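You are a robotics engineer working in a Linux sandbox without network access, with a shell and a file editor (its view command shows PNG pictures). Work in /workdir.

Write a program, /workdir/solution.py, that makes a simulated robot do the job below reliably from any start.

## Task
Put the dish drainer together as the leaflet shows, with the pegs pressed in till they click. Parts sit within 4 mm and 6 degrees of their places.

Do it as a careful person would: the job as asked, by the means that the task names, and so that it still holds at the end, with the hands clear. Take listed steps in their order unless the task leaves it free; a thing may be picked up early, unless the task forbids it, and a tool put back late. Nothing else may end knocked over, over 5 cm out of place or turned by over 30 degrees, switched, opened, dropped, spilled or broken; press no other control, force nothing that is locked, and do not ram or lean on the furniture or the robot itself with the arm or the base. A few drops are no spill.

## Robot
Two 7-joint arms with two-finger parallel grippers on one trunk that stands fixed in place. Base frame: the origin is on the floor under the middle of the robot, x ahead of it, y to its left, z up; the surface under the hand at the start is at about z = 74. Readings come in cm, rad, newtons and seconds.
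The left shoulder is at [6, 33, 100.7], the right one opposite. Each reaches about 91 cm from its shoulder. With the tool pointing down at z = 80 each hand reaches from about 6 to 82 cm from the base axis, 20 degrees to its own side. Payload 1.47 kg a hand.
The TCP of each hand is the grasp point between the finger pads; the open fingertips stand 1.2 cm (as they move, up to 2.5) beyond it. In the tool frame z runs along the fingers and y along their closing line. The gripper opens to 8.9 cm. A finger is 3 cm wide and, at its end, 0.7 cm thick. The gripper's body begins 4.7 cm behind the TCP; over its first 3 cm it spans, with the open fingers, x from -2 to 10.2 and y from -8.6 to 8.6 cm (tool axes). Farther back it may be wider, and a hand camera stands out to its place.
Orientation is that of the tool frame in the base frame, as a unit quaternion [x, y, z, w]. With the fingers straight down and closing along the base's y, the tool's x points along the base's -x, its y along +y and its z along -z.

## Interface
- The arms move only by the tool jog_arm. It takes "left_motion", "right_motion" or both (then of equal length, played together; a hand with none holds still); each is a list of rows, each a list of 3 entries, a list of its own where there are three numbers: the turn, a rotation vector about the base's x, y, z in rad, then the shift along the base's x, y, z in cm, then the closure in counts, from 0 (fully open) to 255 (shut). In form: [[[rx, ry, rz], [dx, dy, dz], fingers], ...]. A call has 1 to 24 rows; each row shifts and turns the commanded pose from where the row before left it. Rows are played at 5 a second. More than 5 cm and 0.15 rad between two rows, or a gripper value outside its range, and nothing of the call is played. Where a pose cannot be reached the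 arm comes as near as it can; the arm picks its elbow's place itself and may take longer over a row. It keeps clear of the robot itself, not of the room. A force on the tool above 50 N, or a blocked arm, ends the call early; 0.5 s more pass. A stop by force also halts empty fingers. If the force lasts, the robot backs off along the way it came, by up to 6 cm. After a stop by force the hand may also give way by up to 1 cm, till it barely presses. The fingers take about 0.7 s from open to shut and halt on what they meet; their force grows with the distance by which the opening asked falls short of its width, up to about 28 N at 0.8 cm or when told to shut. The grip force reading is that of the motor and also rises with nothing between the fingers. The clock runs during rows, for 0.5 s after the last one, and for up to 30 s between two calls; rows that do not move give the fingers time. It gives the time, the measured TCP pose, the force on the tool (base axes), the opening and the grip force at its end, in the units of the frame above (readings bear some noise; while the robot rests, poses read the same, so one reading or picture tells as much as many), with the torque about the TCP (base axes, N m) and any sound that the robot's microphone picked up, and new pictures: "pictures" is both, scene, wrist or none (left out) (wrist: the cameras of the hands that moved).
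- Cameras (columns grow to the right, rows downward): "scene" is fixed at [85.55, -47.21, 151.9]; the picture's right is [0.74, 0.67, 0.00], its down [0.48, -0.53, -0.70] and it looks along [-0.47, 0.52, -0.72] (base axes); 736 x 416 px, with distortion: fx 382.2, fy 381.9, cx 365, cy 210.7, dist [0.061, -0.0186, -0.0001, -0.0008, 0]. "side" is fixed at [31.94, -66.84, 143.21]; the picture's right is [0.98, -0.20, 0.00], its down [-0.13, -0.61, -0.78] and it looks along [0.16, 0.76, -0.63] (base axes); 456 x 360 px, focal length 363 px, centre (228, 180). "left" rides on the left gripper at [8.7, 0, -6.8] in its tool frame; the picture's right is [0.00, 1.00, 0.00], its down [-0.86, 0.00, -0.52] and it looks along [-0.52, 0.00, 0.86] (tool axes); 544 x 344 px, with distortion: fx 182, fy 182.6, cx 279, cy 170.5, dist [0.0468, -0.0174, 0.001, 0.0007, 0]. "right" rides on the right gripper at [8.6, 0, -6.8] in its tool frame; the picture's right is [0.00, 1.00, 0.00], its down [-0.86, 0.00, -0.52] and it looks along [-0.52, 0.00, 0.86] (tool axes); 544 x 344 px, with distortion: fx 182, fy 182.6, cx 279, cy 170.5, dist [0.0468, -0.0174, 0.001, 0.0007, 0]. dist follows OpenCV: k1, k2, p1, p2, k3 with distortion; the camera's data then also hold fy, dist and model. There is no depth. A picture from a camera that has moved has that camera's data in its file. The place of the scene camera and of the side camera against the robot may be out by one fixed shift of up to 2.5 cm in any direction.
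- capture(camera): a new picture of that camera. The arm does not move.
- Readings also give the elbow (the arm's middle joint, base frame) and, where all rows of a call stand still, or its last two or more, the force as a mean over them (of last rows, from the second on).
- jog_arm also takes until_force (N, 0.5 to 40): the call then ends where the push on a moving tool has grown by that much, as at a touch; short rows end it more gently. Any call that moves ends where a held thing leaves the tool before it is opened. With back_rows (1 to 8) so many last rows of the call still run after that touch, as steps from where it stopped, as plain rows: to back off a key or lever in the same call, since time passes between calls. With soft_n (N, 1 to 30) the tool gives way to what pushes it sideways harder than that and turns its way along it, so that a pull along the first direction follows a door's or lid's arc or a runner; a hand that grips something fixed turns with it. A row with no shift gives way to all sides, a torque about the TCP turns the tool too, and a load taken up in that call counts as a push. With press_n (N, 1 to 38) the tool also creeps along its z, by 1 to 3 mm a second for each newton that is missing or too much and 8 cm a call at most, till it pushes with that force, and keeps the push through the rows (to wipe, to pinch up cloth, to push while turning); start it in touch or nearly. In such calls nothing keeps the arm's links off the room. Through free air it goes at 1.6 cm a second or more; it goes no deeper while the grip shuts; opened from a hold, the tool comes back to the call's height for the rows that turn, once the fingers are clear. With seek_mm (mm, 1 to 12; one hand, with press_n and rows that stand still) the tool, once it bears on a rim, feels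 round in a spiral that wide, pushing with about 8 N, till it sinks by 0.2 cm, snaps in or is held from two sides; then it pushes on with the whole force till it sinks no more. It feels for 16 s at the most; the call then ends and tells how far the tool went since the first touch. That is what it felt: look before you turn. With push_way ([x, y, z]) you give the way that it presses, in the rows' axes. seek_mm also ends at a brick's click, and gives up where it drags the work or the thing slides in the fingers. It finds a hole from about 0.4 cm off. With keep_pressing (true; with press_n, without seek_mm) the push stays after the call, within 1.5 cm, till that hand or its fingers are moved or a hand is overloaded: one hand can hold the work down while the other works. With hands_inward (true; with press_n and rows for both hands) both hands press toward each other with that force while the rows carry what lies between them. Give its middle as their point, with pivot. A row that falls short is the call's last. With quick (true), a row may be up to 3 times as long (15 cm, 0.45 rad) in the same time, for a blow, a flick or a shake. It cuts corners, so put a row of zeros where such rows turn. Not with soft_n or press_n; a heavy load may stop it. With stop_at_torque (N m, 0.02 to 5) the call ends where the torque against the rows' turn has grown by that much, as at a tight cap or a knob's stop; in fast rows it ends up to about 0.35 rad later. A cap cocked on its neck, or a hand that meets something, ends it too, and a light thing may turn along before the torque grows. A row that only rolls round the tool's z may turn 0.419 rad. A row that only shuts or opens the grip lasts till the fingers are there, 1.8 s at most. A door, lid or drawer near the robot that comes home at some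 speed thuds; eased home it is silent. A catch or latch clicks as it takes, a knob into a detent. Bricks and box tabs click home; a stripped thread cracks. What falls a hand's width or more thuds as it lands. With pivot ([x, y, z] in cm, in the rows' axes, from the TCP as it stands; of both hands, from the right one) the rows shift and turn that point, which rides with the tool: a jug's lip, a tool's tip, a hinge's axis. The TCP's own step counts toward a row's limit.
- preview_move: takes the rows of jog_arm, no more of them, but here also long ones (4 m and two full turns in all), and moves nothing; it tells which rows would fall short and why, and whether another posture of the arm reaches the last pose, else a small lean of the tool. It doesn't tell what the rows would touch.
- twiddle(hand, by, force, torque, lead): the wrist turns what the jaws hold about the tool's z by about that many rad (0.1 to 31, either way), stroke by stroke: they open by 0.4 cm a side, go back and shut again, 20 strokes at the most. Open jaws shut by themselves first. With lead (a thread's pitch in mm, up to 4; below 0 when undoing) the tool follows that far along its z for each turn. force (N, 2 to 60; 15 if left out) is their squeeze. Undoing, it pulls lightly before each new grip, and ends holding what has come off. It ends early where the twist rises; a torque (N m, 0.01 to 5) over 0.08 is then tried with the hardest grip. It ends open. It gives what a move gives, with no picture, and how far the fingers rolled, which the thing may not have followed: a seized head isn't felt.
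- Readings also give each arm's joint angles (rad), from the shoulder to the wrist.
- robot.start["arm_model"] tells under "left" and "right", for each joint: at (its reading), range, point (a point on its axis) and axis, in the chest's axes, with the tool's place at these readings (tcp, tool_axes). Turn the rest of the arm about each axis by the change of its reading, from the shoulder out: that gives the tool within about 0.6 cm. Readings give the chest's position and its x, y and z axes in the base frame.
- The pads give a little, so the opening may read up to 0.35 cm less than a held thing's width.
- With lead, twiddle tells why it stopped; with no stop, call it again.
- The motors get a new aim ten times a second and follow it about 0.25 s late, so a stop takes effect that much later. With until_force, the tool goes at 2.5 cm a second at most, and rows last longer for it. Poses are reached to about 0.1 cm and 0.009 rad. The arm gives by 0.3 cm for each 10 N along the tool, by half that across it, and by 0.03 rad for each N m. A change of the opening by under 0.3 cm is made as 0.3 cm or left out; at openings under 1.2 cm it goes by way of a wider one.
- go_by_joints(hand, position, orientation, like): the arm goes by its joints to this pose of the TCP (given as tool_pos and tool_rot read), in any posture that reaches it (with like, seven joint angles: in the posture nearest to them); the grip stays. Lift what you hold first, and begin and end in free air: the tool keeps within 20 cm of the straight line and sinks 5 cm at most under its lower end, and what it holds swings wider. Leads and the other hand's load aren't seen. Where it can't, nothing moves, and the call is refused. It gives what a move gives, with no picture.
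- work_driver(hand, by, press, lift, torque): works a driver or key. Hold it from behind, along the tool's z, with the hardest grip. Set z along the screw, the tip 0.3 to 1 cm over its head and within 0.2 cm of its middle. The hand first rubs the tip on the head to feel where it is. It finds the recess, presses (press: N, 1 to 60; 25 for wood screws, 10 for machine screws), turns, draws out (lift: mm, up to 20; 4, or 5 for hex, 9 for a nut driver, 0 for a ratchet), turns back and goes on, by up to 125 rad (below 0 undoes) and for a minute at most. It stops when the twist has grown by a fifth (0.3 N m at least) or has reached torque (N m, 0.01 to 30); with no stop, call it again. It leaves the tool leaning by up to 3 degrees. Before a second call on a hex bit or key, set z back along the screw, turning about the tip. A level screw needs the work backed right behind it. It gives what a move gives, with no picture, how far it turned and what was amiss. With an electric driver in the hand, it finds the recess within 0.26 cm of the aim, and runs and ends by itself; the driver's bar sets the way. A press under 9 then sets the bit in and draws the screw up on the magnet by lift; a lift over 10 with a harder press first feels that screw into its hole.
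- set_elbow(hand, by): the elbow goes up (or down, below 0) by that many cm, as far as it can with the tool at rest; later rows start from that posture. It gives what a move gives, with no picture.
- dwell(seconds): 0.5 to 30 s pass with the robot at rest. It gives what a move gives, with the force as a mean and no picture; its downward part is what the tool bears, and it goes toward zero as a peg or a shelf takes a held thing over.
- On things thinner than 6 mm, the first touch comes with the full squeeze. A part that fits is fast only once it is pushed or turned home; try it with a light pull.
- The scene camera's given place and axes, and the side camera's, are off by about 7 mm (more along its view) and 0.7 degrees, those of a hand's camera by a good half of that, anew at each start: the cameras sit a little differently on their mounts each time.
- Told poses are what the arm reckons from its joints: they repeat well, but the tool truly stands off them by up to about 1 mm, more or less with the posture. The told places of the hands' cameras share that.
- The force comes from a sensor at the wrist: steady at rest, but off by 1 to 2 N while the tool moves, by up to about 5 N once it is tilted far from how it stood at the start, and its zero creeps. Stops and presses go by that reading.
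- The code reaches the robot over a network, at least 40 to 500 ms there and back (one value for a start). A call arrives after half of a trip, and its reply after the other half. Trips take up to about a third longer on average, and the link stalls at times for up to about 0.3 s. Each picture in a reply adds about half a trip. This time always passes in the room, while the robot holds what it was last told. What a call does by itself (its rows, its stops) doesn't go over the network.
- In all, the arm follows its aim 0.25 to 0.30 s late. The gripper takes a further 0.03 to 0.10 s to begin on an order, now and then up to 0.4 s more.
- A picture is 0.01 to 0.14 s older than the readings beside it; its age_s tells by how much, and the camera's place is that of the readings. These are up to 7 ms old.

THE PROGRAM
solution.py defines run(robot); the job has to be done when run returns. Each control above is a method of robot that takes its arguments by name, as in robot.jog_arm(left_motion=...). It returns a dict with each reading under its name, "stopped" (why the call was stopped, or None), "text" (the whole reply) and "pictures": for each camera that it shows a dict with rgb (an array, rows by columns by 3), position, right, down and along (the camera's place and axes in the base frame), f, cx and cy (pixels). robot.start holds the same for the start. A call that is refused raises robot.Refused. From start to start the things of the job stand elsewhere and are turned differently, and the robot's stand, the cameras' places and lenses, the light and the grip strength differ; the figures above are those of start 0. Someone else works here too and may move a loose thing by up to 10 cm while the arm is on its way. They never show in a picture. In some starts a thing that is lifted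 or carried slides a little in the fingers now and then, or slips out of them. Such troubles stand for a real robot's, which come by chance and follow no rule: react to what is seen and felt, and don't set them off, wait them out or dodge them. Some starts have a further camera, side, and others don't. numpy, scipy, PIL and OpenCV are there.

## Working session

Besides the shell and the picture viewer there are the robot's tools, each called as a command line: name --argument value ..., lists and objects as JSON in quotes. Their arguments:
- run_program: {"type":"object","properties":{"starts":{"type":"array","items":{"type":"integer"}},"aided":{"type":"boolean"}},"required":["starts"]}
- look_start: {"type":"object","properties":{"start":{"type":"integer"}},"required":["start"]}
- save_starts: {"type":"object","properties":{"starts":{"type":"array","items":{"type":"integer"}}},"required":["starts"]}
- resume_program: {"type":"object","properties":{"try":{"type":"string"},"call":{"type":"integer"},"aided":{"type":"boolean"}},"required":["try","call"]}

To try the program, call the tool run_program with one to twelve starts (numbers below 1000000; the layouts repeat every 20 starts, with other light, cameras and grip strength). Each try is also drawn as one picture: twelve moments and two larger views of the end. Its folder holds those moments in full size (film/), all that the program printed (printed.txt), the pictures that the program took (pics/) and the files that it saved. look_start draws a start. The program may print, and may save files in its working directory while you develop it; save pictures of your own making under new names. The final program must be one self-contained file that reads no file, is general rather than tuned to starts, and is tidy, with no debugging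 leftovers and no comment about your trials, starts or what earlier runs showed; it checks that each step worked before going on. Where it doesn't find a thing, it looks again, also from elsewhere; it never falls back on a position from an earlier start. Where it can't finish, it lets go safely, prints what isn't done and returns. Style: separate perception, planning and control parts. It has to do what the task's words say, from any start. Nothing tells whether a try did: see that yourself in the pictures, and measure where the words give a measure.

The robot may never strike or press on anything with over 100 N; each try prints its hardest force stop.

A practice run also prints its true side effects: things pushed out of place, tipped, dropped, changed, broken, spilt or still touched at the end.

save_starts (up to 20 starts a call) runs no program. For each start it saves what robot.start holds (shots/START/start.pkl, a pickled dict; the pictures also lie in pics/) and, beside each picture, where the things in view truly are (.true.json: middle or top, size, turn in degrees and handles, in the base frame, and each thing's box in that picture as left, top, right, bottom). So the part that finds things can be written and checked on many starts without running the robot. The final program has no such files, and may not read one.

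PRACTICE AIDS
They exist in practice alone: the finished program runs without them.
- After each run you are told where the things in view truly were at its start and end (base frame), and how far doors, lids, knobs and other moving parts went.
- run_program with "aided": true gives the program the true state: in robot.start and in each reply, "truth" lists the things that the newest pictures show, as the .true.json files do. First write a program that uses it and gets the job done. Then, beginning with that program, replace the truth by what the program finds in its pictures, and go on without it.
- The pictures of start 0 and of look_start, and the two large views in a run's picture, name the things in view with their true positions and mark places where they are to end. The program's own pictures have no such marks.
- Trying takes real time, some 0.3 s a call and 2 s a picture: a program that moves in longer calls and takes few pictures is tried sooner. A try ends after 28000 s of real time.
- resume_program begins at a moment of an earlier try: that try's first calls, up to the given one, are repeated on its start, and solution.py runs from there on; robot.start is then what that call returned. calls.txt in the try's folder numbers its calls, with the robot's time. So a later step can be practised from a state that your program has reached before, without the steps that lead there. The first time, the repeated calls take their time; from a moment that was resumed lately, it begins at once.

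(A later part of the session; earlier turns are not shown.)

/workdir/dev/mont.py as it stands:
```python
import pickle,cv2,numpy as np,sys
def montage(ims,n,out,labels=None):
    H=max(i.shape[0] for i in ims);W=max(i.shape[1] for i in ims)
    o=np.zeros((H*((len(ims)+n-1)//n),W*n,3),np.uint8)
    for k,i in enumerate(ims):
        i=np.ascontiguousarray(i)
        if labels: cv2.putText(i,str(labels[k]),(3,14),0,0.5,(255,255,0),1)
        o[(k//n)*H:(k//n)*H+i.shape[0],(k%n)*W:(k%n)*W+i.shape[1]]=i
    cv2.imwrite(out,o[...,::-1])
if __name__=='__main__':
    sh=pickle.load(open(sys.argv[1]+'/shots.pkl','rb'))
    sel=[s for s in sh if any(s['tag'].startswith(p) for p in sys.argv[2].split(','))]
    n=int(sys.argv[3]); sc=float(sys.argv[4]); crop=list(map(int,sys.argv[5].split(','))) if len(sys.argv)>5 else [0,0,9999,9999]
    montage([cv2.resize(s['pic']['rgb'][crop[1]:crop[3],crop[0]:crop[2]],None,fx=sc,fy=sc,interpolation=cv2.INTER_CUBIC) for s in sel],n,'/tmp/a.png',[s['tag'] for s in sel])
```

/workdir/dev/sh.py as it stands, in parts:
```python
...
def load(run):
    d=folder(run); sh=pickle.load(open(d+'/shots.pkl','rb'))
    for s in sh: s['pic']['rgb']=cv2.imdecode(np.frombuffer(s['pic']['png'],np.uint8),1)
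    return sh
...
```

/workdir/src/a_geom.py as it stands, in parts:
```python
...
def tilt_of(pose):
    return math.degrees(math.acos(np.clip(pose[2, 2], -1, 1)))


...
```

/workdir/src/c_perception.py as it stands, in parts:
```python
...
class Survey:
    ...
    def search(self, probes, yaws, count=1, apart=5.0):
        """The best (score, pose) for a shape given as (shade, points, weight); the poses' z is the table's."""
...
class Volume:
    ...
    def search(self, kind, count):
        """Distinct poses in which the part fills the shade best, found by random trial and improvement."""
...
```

```bash
cd /workdir; awk '/== 4/{p=1} p' runs/013_start6/log.txt | cut -c1-260 | grep -v '^ holder\|^ free\|^rect\|^   [a-z]* *[a-z]* \[' | sed -n 1,170p
```

```text
== 4tal_ left cost 0.0 lean 20 w 0.6 at [0.  0.  9.5] fitting True aside False t 488.4 call 301
 part pre 25 29 [ 0.02 -0.   -0.  ] T d=[-0.1  -0.07  0.  ] yaw=0.1 tilt=0/0.0
   latest 26 31
 part at 51 57 [-0.02 -0.02 -0.  ] T d=[-0.08 -0.05  0.  ] yaw=-0.1 tilt=0/0.2
   latest 27 30
 grip 0.55 26.8 [ 0.5  0.1 -0.4]
 held lift 0.55 prior T d=[-0.2   0.04 -0.04] yaw=0.2 tilt=0/0.1 29/38 -> T d=[-0.19 -0.03 -0.02] yaw=0.1 tilt=0/0.5
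 base hover 107 110 [-0.02  0.02 -0.03] 0.0 [0.   0.03 0.02 0.04] T d=[-0.09 -0.11] yaw=-0.0
 held hover 0.55 prior T d=[-0.1  -0.06  0.01] yaw=0.1 tilt=0/0.3 35/39 -> T d=[-0.12  0.04 -0.  ] yaw=0.3 tilt=0/0.2
 watcher (array([ 59.01, -12.05,  98.4 ]), 37)
 base near 200 210 [-0.    0.   -0.06] -0.0 [0.   0.02 0.01 0.02] T d=[-0.09 -0.11] yaw=-0.0
  side base 71 82 [-0.01  0.03  0.02]
 held near 0.55 prior T d=[-0.12  0.04  0.03] yaw=-0.2 tilt=0/0.1 | 35/39 [ 0.    0.04 -0.02] [ 0.4 -0.1] | 57/65 [-0.01  0.03 -0.02] [0.3 0. ] | 60/68 [-0.07 -0.03 -0.11] [ 0.  -0.2] -> T d=[-0.12  0.    0.05] yaw=-0.2 tilt=0/0.3
 in [0 0] [-0.01 -0.03  0.02] call 324
  side base 65 69 [-0.    0.04  0.02]
 held in 0.55 prior T d=[-0.06  0.07 -0.  ] yaw=-0.2 tilt=1/0.3 | 30/37 [ 0.03  0.03 -0.02] [ 0.2 -0.3] | 40/53 [ 0.02  0.02 -0.02] [ 0.2 -0.3] | 49/59 [-0.03  0.01  0.13] [-0.5  0.3] -> T d=[-0.09  0.04  0.02] yaw=-0.3 tilt=1/0.6
  side base 65 69 [-0.    0.04  0.02]
 stands tall hoop out 52 65 [-0.02 -0.    0.16] T d=[-0.05  0.01 -0.14] yaw=-0.5 tilt=0/0.5
== 5low_ left cost 1.1 lean 10 w 0.6 at [0.  0.  6.1] fitting True aside False t 531.6 call 330
 part pre 17 21 [-0.   -0.03  0.  ] T d=[-0.1  -0.03 -0.  ] yaw=0.3 tilt=0/0.1
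   latest 18 23
 part at 31 42 [-0.01  0.01  0.  ] T d=[-0.09 -0.03 -0.  ] yaw=0.2 tilt=0/0.1
   latest 13 23
 grip 0.55 26.3 [ 0.5  0.1 -0.2]
 held lift 0.55 prior T d=[-0.08 -0.05 -0.05] yaw=0.2 tilt=0/0.3 22/25 -> T d=[-0.07 -0.1  -0.05] yaw=0.2 tilt=0/0.8
  HEARD thud call 341 hover
  STOP 341 hover stopped in row 12 (left hand): the held thing left the tool; the commanded pose is now the measured one 0.0 4.64 [50.77, 14.81, 94.77] [24.01, -52.07, 108.03]
TROUBLE 5low_hover the low hoop slipped out of the fingers call 341
 anyhow low hoop [(214, 233), (214, 233), (149, 228), (148, 230), (126, 233), (216, 233)] T d=[0.09 0.02 0.08] yaw=-51.3 tilt=94/94.2
 anyhow low hoop [(220, 232), (139, 226), (220, 232), (220, 232), (219, 232), (117, 234)] T d=[0.12 0.01 0.1 ] yaw=-52.3 tilt=94/94.3
== 5low_ left cost 3.7 lean 15 w 0.6 at [-3.8  0.   3.1] fitting False aside False t 586.5 call 367
 part see 96 117 [ 0.02 -0.1   0.02] T d=[0.1  0.11 0.08] yaw=-51.8 tilt=94/93.2
   latest 30 39
 part pre 130 156 [0.01 0.   0.  ] T d=[0.09 0.11 0.07] yaw=-51.6 tilt=94/93.0
   latest 34 39
TROUBLE 5low_pre the hand met something on its way to the low hoop call 383
leaflet 1.383 [74. -9.] 3.0
 base rebase 271 273 [-0.18  0.   -0.06] -1.92 [0.   0.01 0.01 0.02] T d=[ 0.02 -0.11] yaw=-0.1
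board 416 518 [ 52.54 -41.49  73.78] -2.14
board 465 489 [55.07 27.   73.79] -3.299
WORLD t 717.5 11 base T d=[ 0.02 -0.11] yaw=-0.1
 anyhow low hoop [(90, 169), (94, 167), (133, 205), (103, 190), (75, 198), (98, 191)] T d=[21.31 19.1  31.44] yaw=-21.6 tilt=94/86.8 BAD
 anyhow low hoop [(125, 189), (135, 191), (136, 190), (90, 208), (126, 176), (25, 71)] T d=[15.98 25.29 30.51] yaw=-24.5 tilt=94/90.5 BAD
 anyhow low hoop [(19, 34), (20, 37), (16, 33), (31, 68), (19, 33), (8, 18)] T d=[2.77 3.82 4.09] yaw=-2.7 tilt=94/130.0 BAD
 anyhow low hoop [(206, 222), (206, 222), (133, 201), (116, 204), (118, 205), (136, 193)] T d=[ 0.09 -0.09  0.12] yaw=-52.1 tilt=94/95.0
 anyhow low hoop [(211, 229), (143, 226), (207, 229), (210, 229), (137, 226), (145, 215)] T d=[ 0.12 -0.07  0.09] yaw=-52.1 tilt=94/94.2
== 5low_ left cost 3.8 lean 15 w 0.6 at [-3.8  0.   3.1] fitting False aside False t 849.5 call 518
 part see 102 117 [ 0.03 -0.03 -0.04] T d=[ 0.09 -0.02  0.13] yaw=-51.8 tilt=94/94.5
   latest 36 39
 part pre 132 156 [-0.   -0.03 -0.  ] T d=[0.09 0.01 0.14] yaw=-52.0 tilt=94/94.5
   latest 31 39
TROUBLE 5low_pre the hand met something on its way to the low hoop call 538
leaflet 1.436 [74. -9.] 3.0
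 base rebase 264 269 [-0.17  0.01 -0.03] 1.08 [0.   0.01 0.01 0.02] T d=[ 0.   -0.13] yaw=-0.1
board 418 518 [ 52.55 -41.5   73.78] -2.139
board 467 490 [55.03 27.02 73.75] -3.275
WORLD t 987.5 11 base T d=[ 0.   -0.13] yaw=-0.1
 anyhow low hoop [(53, 159), (115, 204), (94, 183), (79, 193), (97, 188), (95, 200)] T d=[21.15 17.87 32.41] yaw=-23.4 tilt=94/86.6 BAD
 anyhow low hoop [(123, 190), (143, 228), (138, 210), (128, 220), (119, 212), (146, 202)] T d=[ 36.76 -23.98  10.72] yaw=61.3 tilt=94/169.9 BAD
== 5low_ right cost 2.3 lean 15 w 0.6 at [3.8 0.  0.6] fitting False aside False t 1033.3 call 619
 part see 52 112 [-0.03 -0.   -0.07] T d=[ 36.27 -25.44   9.08] yaw=62.5 tilt=94/173.2 BAD
   latest 17 39
 part pre 71 129 [0.21 0.37 0.06] T d=[ 36.9  -24.19  10.04] yaw=61.4 tilt=94/167.3 BAD
   latest 15 24
TROUBLE 5low_pre the hand met something on its way to the low hoop call 633
  short right [ 24. -52. 108.] [ 75.91 -17.04 104.2 ] 45.07 [ 0.28  0.96 -0.15  0.44  0.06  1.55  0.24]
leaflet 1.301 [74. -9.] 3.0
 base rebase 250 252 [-0.18  0.01 -0.06] 1.14 [0.   0.01 0.01 0.02] T d=[ 0.02 -0.13] yaw=-0.1
board 406 509 [ 52.53 -41.48  73.79] -2.119
board 469 491 [55.02 27.03 73.74] -3.288
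WORLD t 1184.7 11 base T d=[ 0.02 -0.13] yaw=-0.1
 anyhow low hoop [(107, 184), (89, 180), (113, 185), (99, 182), (105, 183), (84, 183)] T d=[20.36 21.54 30.87] yaw=-24.0 tilt=94/90.1 BAD
 anyhow low hoop [(77, 108), (88, 185), (85, 222), (93, 226), (116, 152), (54, 129)] T d=[16.1  25.3  30.78] yaw=-26.9 tilt=94/91.8 BAD
== 5low_ right cost 8.3 lean 45 w 0.6 at [-3.8   0.    2.27] fitting False aside False t 1232.4 call 728
 part see 49 68 [ 0.03  0.01 -0.05] T d=[16.78 25.07 30.64] yaw=-23.5 tilt=94/90.1 BAD
   latest 21 31
 part pre 67 98 [ 0.   -0.02 -0.04] T d=[16.95 24.61 30.96] yaw=-22.3 tilt=94/89.2 BAD
   latest 12 25
 part at 74 127 [-0.02 -0.02  0.02] T d=[17.19 24.46 30.96] yaw=-20.5 tilt=94/88.2 BAD
   latest 2 24
 grip 0.0 21.0 [0.1 1.1 0.7]
TROUBLE 5low_at the fingers missed the low hoop call 749
leaflet 1.353 [ 75. -10.] 6.0
 base rebase 249 253 [-0.19  0.01 -0.04] -1.89 [0.   0.01 0.01 0.02] T d=[ 0.02 -0.12] yaw=-0.1
board 386 503 [ 52.55 -41.48  73.8 ] -2.133
board 465 487 [55.03 27.02 73.74] -3.291
WORLD t 1379.7 11 base T d=[ 0.02 -0.12] yaw=-0.1
 anyhow low hoop [(71, 154), (79, 150), (85, 161), (69, 162), (70, 160), (83, 150)] T d=[-34.95  24.13   8.54] yaw=55.8 tilt=94/158.5 BAD
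 anyhow low hoop [(105, 209), (131, 196), (85, 185), (120, 210), (96, 159), (76, 198)] T d=[17.07 25.47 31.44] yaw=-24.6 tilt=94/90.0 BAD
 anyhow low hoop [(18, 32), (16, 83), (19, 68), (13, 15), (27, 73), (30, 80)] T d=[ 5.92  4.26 -6.02] yaw=39.7 tilt=94/56.5 BAD
 anyhow low hoop [(84, 159), (93, 167), (85, 200), (90, 192), (77, 189), (59, 128)] T d=[-0.34  2.73  2.88] yaw=-51.4 tilt=94/173.0 BAD
 anyhow low hoop [(200, 221), (132, 198), (202, 221), (201, 221), (146, 222), (119, 209)] T d=[-0.04  0.09  0.09] yaw=-51.8 tilt=94/94.8
 anyhow low hoop [(213, 229), (146, 225), (147, 223), (215, 229), (155, 217), (213, 229)] T d=[-0.05  0.08  0.01] yaw=-52.2 tilt=94/94.8
== 5low_ left cost 3.7 lean 15 w 0.6 at [3.8 0.  3.1] fitting False aside False t 1539.2 call 906
 part see 109 117 [-0.01  0.02 -0.04] T d=[-0.05 -0.01  0.06] yaw=-52.0 tilt=94/94.0
   latest 37 39
 part pre 135 156 [-0.01  0.01  0.01] T d=[-0.04 -0.02  0.05] yaw=-51.9 tilt=94/93.6
   latest 33 39
 part at 167 195 [-0.01 -0.01  0.01] T d=[-0.03 -0.01  0.04] yaw=-52.0 tilt=94/93.7
   latest 34 39
 floor 0.564 [ 0.  -0.7  0.4]
 grip 0.62 26.9 [ 0.3 -0.5  0. ]
 held lift 0.62 prior T d=[-0.01  0.04  0.16] yaw=-48.1 tilt=95/93.7 31/39 -> T d=[-0.05  0.13  0.06] yaw=-48.1 tilt=95/94.2
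== hand over to right cost 1.3 fitting True w 0.6 at [0.  0.  6.1] leans 25 75 call 931
  STOP 936 give stopped in row 7 (right hand): the arm was blocked (hand on something outside); the commanded pose is now the measured one 0.62 3.0 [47.85, 2.62, 92.03] [45.03, -15.23, 92.75]
TROUBLE 5low_give the right hand met something on its way down call 937
leaflet 1.44 [ 75. -10.] 6.0
 base rebase 251 251 [-0.17 -0.04 -0.08] 1.1 [0.   0.01 0.01 0.02] T d=[ 0.01 -0.08] yaw=-0.1
board 384 510 [ 52.55 -41.48  73.79] -2.127
  HEARD thud call 984 board
TROUBLE 5low_Rboard the low hoop slipped out of the fingers call 984
  STOP 985 over stopped in row 1 (left hand): the held thing left the tool; the commanded pose is now the measured one 0.0 3.0 [55.0, 26.97, 100.99] [23.98, -51.99, 107.92]
leaflet 1.442 [ 75. -10.] 6.0
 base rebase 249 251 [-0.19  0.   -0.06] 1.13 [0.   0.01 0.01 0.02] T d=[ 0.02 -0.12] yaw=-0.1
board 401 509 [ 52.55 -41.49  73.78] -2.143
board 458 481 [55.03 27.02 73.73] -3.294
WORLD t 1800.0 11 base T d=[ 0.02 -0.12] yaw=-0.1
 anyhow low hoop [(162, 171), (163, 172), (161, 172), (128, 174), (162, 172), (163, 172)] T d=[ 0.07 -0.07  0.  ] yaw=-12.3 tilt=90/90.5
 anyhow low hoop [(161, 167), (160, 166), (160, 166), (115, 154), (96, 125), (106, 181)] T d=[-0.05  0.14  0.01] yaw=-11.8 tilt=90/88.9
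== 5low_ left cost 1.0 lean 10 w 0.6 at [0.  0.  6.1] fitting True aside False t 1851.3 call 1079
 part pre 16 21 [-0.09  0.26 -0.01] T d=[-0.02 -0.35 -0.02] yaw=0.2 tilt=0/4.3 BAD
   latest 18 23
 part at 18 42 [-0.03  0.    0.  ] T d=[ 0.01 -0.35 -0.02] yaw=0.0 tilt=0/4.0 BAD
   latest 3 23
TROUBLE 5low_at the low hoop isn't where it was call 1088
END t 1876.8 calls 1090 pics 347
```

View /workdir/runs/013_start6/film.png

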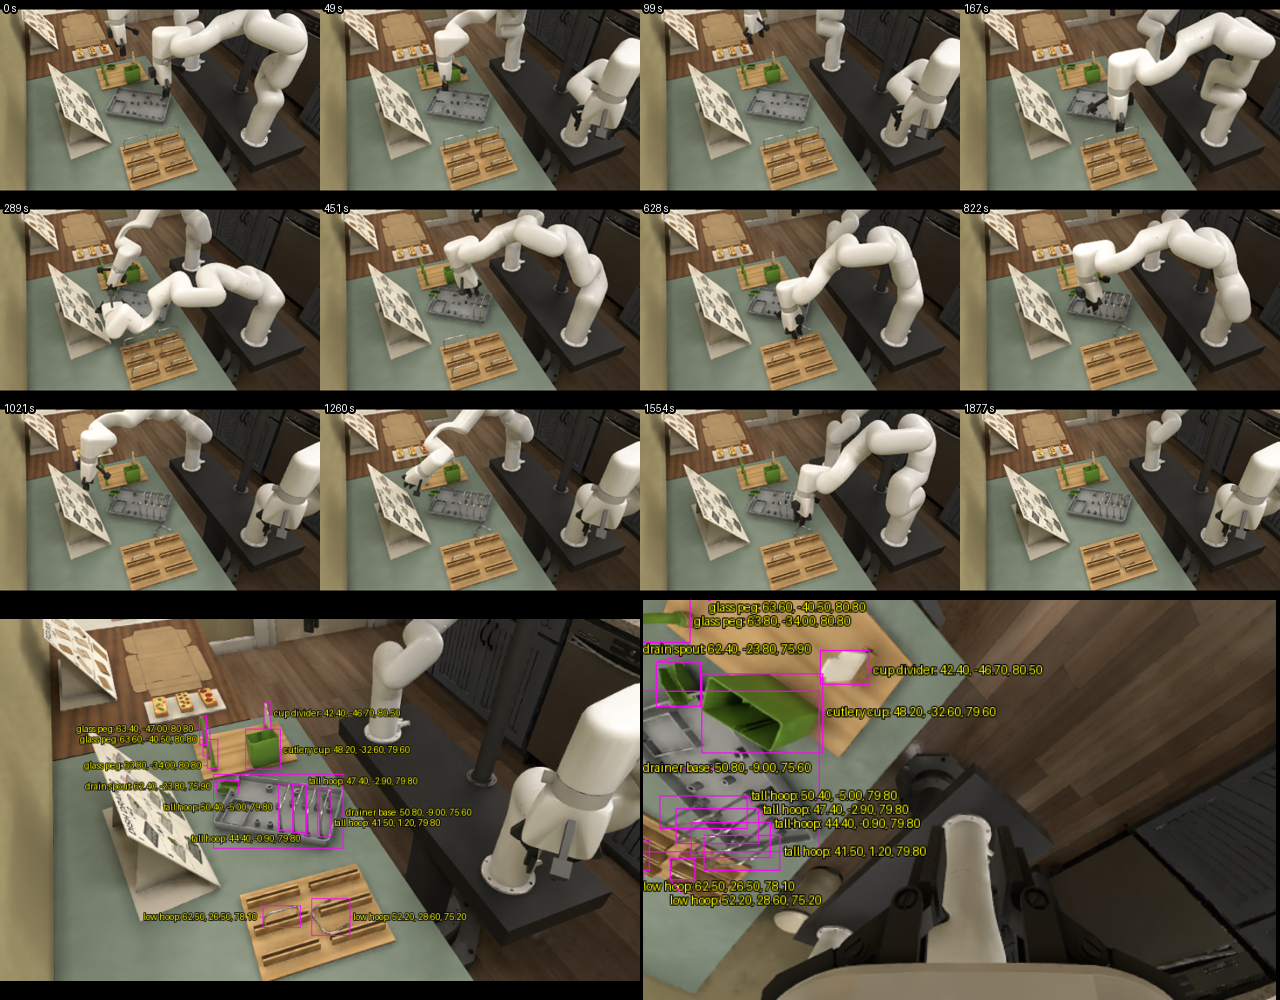

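```bash
cd /workdir; cat dev/sh.py dev/callno.py; ls runs/013_start6 runs/013_start6/film; sed -n 375,386p runs/013_start6/calls.txt | cut -c1-300; sed -n 928,940p runs/013_start6/calls.txt | cut -c1-300
```

```text
import pickle,cv2,numpy as np,sys,re,glob
sys.path.insert(0,'/workdir/dev')
from mont import montage
def folder(run):
    a=str(run).split('.'); return glob.glob(f'/workdir/runs/{int(a[0]):03d}_start'+(a[1] if len(a)>1 else '*'))[0]
def load(run):
    d=folder(run); sh=pickle.load(open(d+'/shots.pkl','rb'))
    for s in sh: s['pic']['rgb']=cv2.imdecode(np.frombuffer(s['pic']['png'],np.uint8),1)
    return sh
if __name__=='__main__':
    sel=[s for s in load(sys.argv[1]) if re.fullmatch(sys.argv[2],s['tag'])]
    n=int(sys.argv[3]); sc=float(sys.argv[4]); crop=list(map(int,sys.argv[5].split(','))) if len(sys.argv)>5 else [0,0,9999,9999]
    montage([cv2.resize(s['pic']['rgb'][crop[1]:crop[3],crop[0]:crop[2]],None,fx=sc,fy=sc,interpolation=cv2.INTER_CUBIC) for s in sel],n,'/tmp/a.png',[s['tag'] for s in sel])
import sys,glob,re; sys.path.insert(0,'dev')
from sh import load,folder
d=folder(sys.argv[1])
c=[l.split()[0] for l in open(d+'/calls.txt') if 'capture' in l]
print({s['tag']:int(k) for s,k in zip(load(sys.argv[1]),c) if re.fullmatch(sys.argv[2],s['tag'])})
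runs/013_start6:
calls.txt
film
film.png
log.txt
pics
printed.txt
shots.pkl
solution.py

runs/013_start6/film:
00_0s.png
01_49s.png
02_99s.png
03_167s.png
04_289s.png
05_451s.png
06_628s.png
07_822s.png
08_1021s.png
09_1260s.png
10_1554s.png
11_1877s.png
375 612.9 s jog_arm
376 613.0 s capture
377 614.3 s jog_arm
378 619.8 s jog_arm
379 620.9 s jog_arm
380 625.1 s jog_arm
381 625.2 s capture
382 627.8 s jog_arm
383 629.0 s jog_arm
384 632.7 s jog_arm
385 632.8 s capture
386 637.1 s jog_arm
928 1588.9 s jog_arm
929 1590.5 s jog_arm
930 1592.2 s jog_arm
931 1592.2 s capture
932 1598.0 s jog_arm
933 1598.8 s jog_arm
934 1599.9 s jog_arm
935 1604.8 s jog_arm
936 1609.3 s jog_arm
937 1610.3 s jog_arm
938 1615.8 s jog_arm
939 1616.8 s jog_arm
940 1620.1 s jog_arm
```

```bash
cd /workdir/dev; export OMP_NUM_THREADS=1; python3 - <<'E'
from off import *
sh=load('13.6')
for i,s in enumerate(sh):
    if s['tag'].startswith('5low') and not re.search('over$|board|rebase',s['tag']): print(i,s['tag'],s['hand'],s['call'],s['tool'][:3,3].round(1),round(180-tilt_of(s['tool'])),end=' | ')
E
```

```text
96 5low_pre left 335 [47.9 35.8 86. ] 10 | 97 5low_at left 337 [47.9 35.1 82. ] 10 | 98 5low_lift left 340 [47.9 35.1 85.6] 10 | 99 5low_Rsearch left 343 [52.  15.6 94.9] 3 | 100 5low_Rsearch left 345 [50.3  9.9 94.2] 17 | 101 5low_Rsearch left 347 [50.  16.2 94.9] 3 | 102 5low_Rsearch left 349 [56.  15.8 94.1] 17 | 103 5low_Rsearch left 351 [50.1 14.1 94.9] 3 | 104 5low_Rsearch left 354 [48.8 19.9 94.1] 17 | 105 5low_Rclose left 357 [47.1 13.3 92.7] 2 | 106 5low_Rclose left 359 [52.1 19.  91.2] 27 | 107 5low_Rclose left 361 [47.  13.4 92.8] 2 | 108 5low_Rclose left 363 [51.3  7.  91.1] 27 | 109 5low_Rclose left 365 [46.9 13.3 92.6] 2 | 110 5low_Rclose left 367 [39.8 10.7 91.1] 27 | 111 5low_see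 left 370 [48.3 13.9 84.7] 12 | 112 5low_see left 373 [45.9 14.  84.6] 12 | 113 5low_see left 376 [47.5 12.  84.7] 12 | 114 5low_pre left 381 [50.6 14.9 81.3] 14 | 134 5low_Rsearch right 443 [ 60.2 -11.6  97.7] 3 | 135 5low_Rsearch right 446 [ 64.1 -17.6  96.6] 17 | 136 5low_Rsearch right 448 [ 59.6 -11.9  97.7] 3 | 137 5low_Rsearch right 451 [ 61.5 -10.   97.6] 5 | 138 5low_Rsearch right 454 [ 60.1 -12.5  97.7] 3 | 139 5low_Rsearch right 457 [53.6 -9.2 96.6] 17 | 140 5low_Rclose right 459 [ 76.1 -16.8  90.7] 14 | 141 5low_Rclose right 461 [ 75.5 -20.8  92.9] 9 | 142 5low_Rclose right 463 [ 73.  -19.   92.9] 10 | 143 5low_Rclose right 465 [ 72.8 -16.9  93. ] 9 | 144 5low_Rclose right 467 [ 73.8 -14.   92.9] 10 | 145 5low_Rclose right 469 [ 73.8 -21.7  92.4] 27 | 146 5low_Rsearch right 471 [ 38.1 -11.5  97.7] 3 | 147 5low_Rsearch right 473 [ 43.2 -16.6  96.7] 17 | 148 5low_Rsearch right 475 [ 37.5 -12.1  97.7] 3 | 149 5low_Rsearch right 477 [41.1 -5.8 96.6] 17 | 150 5low_Rsearch right 479 [ 38.2 -12.4  97.7] 3 | 151 5low_Rsearch right 481 [ 31.3 -10.7  96.6] 17 | 152 5low_Rsearch left 485 [57.3 18.3 96.6] 17 | 153 5low_Rsearch left 488 [59.8 11.7 97.7] 3 | 154 5low_Rsearch left 491 [62.4 12.3 97.6] 5 | 155 5low_Rsearch left 494 [59.8 12.4 97.7] 3 | 156 5low_Rsearch left 497 [59.2  5.2 96.7] 17 | 157 5low_Rsearch left 500 [60.5 12.2 97.7] 3 | 158 5low_Rclose left 503 [37.2  9.9 93.9] 27 | 159 5low_Rclose left 506 [46.9 13.4 92.6] 2 | 160 5low_Rclose left 509 [52.8  4.7 93.9] 27 | 161 5low_Rclose left 512 [47.1 13.4 92.6] 2 | 162 5low_Rclose left 515 [53.9 21.3 93.8] 27 | 163 5low_Rclose left 518 [47.1 13.3 92.6] 2 | 164 5low_see left 521 [47.  13.4 87.4] 12 | 165 5low_see left 525 [45.8 13.9 84.6] 12 | 166 5low_see left 529 [48.3 13.9 84.6] 12 | 167 5low_pre left 534 [50.5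 14.9 82.2] 16 | 187 5low_Rsearch right 594 [ 60.1 -11.5  97.8] 3 | 188 5low_Rsearch right 597 [ 64.1 -17.5  96.6] 17 | 189 5low_Rsearch right 599 [ 59.5 -12.   97.7] 3 | 190 5low_Rsearch right 601 [ 61.6 -10.   97.6] 5 | 191 5low_Rsearch right 604 [ 60.  -12.4  97.7] 3 | 192 5low_Rsearch right 607 [53.6 -9.2 96.5] 17 | 193 5low_Rclose right 609 [ 75.  -15.9  93.2] 14 | 194 5low_Rclose right 611 [ 75.6 -20.8  92.8] 9 | 195 5low_Rclose right 613 [ 73.  -19.   92.7] 10 | 196 5low_Rclose right 615 [ 72.7 -16.9  92.8] 9 | 197 5low_Rclose right 617 [ 73.9 -14.   92.8] 10 | 198 5low_Rclose right 619 [ 73.8 -21.6  92.3] 27 | 199 5low_see right 621 [ 75.9 -21.3  91.2] 12 | 200 5low_see right 624 [ 72.6 -21.8  88.2] 0 | 201 5low_see right 626 [ 75.9 -21.1  91.2] 12 | 202 5low_pre right 630 [ 75.5 -17.9  87.8] 19 | 222 5low_Rsearch right 703 [ 60.3 -11.5  97.7] 3 | 223 5low_Rsearch right 706 [ 64.1 -17.6  96.5] 17 | 224 5low_Rsearch right 708 [ 59.6 -12.   97.8] 3 | 225 5low_Rsearch right 710 [ 61.5 -10.   97.6] 5 | 226 5low_Rsearch right 713 [ 60.  -12.4  97.7] 3 | 227 5low_Rsearch right 715 [53.7 -9.2 96.5] 17 | 228 5low_Rclose right 718 [ 75.1 -16.   93.3] 14 | 229 5low_Rclose right 720 [ 74.9 -23.6  91.8] 21 | 230 5low_Rclose right 722 [ 73.2 -19.   93. ] 10 | 231 5low_Rclose right 724 [ 73.2 -16.9  92.7] 9 | 232 5low_Rclose right 726 [ 74.1 -14.1  92.8] 10 | 233 5low_Rclose right 728 [ 74.  -21.6  92.4] 27 | 234 5low_see right 730 [ 75.6 -19.6  90.7] 24 | 235 5low_see right 733 [ 71.9 -17.   86.9] 12 | 236 5low_see right 735 [ 74.8 -15.7  90.6] 24 | 237 5low_pre right 739 [ 74.6 -18.   87.5] 45 | 238 5low_at right 742 [ 77.5 -17.9  83.7] 44 | 258 5low_Rsearch right 810 [ 60.2 -11.4  97.7] 3 | 259 5low_Rsearch right 813 [ 64.  -17.5  96.7] 17 | 260 5low_Rsearch right 816 [ 59.5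 -11.9  97.7] 3 | 261 5low_Rsearch right 818 [ 61.6 -10.   97.7] 5 | 262 5low_Rsearch right 821 [ 60.  -12.5  97.7] 3 | 263 5low_Rsearch right 824 [53.6 -9.2 96.6] 17 | 264 5low_Rclose right 827 [ 73.7 -18.   92.4] 14 | 265 5low_Rclose right 829 [ 75. -26.  91.] 21 | 266 5low_Rclose right 832 [ 72.4 -21.9  92.1] 10 | 267 5low_Rclose right 834 [ 71.8 -17.9  92.1] 9 | 268 5low_Rclose right 836 [ 73.7 -15.5  92.1] 10 | 269 5low_Rclose right 838 [ 72.5 -23.7  91.7] 27 | 270 5low_Rsearch right 840 [ 38.1 -11.6  97.7] 3 | 271 5low_Rsearch right 842 [ 43.2 -16.5  96.5] 17 | 272 5low_Rsearch right 844 [ 37.5 -12.1  97.8] 3 | 273 5low_Rsearch right 846 [41.  -5.8 96.5] 17 | 274 5low_Rsearch right 848 [ 38.2 -12.5  97.7] 3 | 275 5low_Rsearch right 850 [ 31.1 -10.6  96.6] 17 | 276 5low_Rclose left 855 [49.7  3.5 92.8] 2 | 277 5low_Rclose left 858 [53.7  8.4 91.8] 27 | 278 5low_Rclose left 861 [48.6  4.8 92.8] 2 | 279 5low_Rclose left 864 [51.9 -0.3 91.9] 27 | 280 5low_Rclose left 867 [49.8  5.6 92.9] 2 | 281 5low_Rclose left 870 [44.1  3.6 91.8] 27 | 282 5low_Rsearch left 873 [60.5 12.2 97.7] 3 | 283 5low_Rsearch left 876 [59.2  5.1 96.7] 17 | 284 5low_Rsearch left 879 [59.7 12.4 97.8] 3 | 285 5low_Rsearch left 882 [62.4 12.2 97.6] 5 | 286 5low_Rsearch left 885 [59.7 11.7 97.7] 3 | 287 5low_Rsearch left 888 [57.2 18.4 96.7] 17 | 288 5low_Rclose left 891 [47.  13.4 92.6] 2 | 289 5low_Rclose left 894 [53.8 21.3 93.9] 27 | 290 5low_Rclose left 897 [47.  13.5 92.6] 2 | 291 5low_Rclose left 900 [53.   4.9 93.9] 27 | 292 5low_Rclose left 903 [47.  13.4 92.7] 2 | 293 5low_Rclose left 906 [37.1 10.  93.8] 27 | 294 5low_see left 910 [48.3 13.8 84.7] 12 | 295 5low_see left 914 [45.8 13.9 84.6] 12 | 296 5low_see left 918 [47.  13.6 87.3] 12 | 297 5low_pre left 924 [50.5 15.  81.1] 14 | 298 5low_at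 left 927 [50.5 15.  77.7] 14 | 299 5low_lift left 931 [50.4 15.  81. ] 14 | 333 5low_RRsearch left 1046 [58.6 30.6 94.8] 3 | 334 5low_RRsearch left 1049 [58.6 24.6 94.2] 17 | 335 5low_RRsearch left 1052 [56.4 30.6 94.8] 3 | 336 5low_RRsearch left 1055 [62.3 32.2 94.1] 17 | 337 5low_RRsearch left 1058 [57.2 28.5 95. ] 3 | 338 5low_RRsearch left 1061 [54.  33.7 94.1] 17 | 339 5low_RRclose left 1064 [52.2 28.7 93.1] 2 | 340 5low_RRclose left 1067 [54.9 35.7 91.4] 27 | 341 5low_RRclose left 1070 [52.1 28.8 93.1] 2 | 342 5low_RRclose left 1073 [58.4 24.3 91.3] 27 | 343 5low_RRclose left 1076 [52.2 28.7 93.1] 2 | 344 5low_RRclose left 1079 [46.4 23.8 91.3] 27 | 345 5low_pre left 1084 [62.6 27.4 86. ] 10 | 346 5low_at left 1087 [62.5 27.3 82. ] 14 | 
```

```bash
cd /workdir/dev; export OMP_NUM_THREADS=1; cat > idx.py <<'E'
from sh import *
sh=load(sys.argv[1]); ids=list(map(int,sys.argv[2].split(','))); n=int(sys.argv[3]); sc=float(sys.argv[4]); crop=list(map(int,sys.argv[5].split(','))) if len(sys.argv)>5 else [0,0,9999,9999]
montage([cv2.resize(sh[i]['pic']['rgb'][crop[1]:crop[3],crop[0]:crop[2]],None,fx=sc,fy=sc,interpolation=cv2.INTER_CUBIC) for i in ids],n,'/tmp/a.png',[f"{i} {sh[i]['tag']}" for i in ids])
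E
python3 idx.py 13.6 114,297,298,299,194,238,345,346,195 3 1
```

```text
(no output)
```

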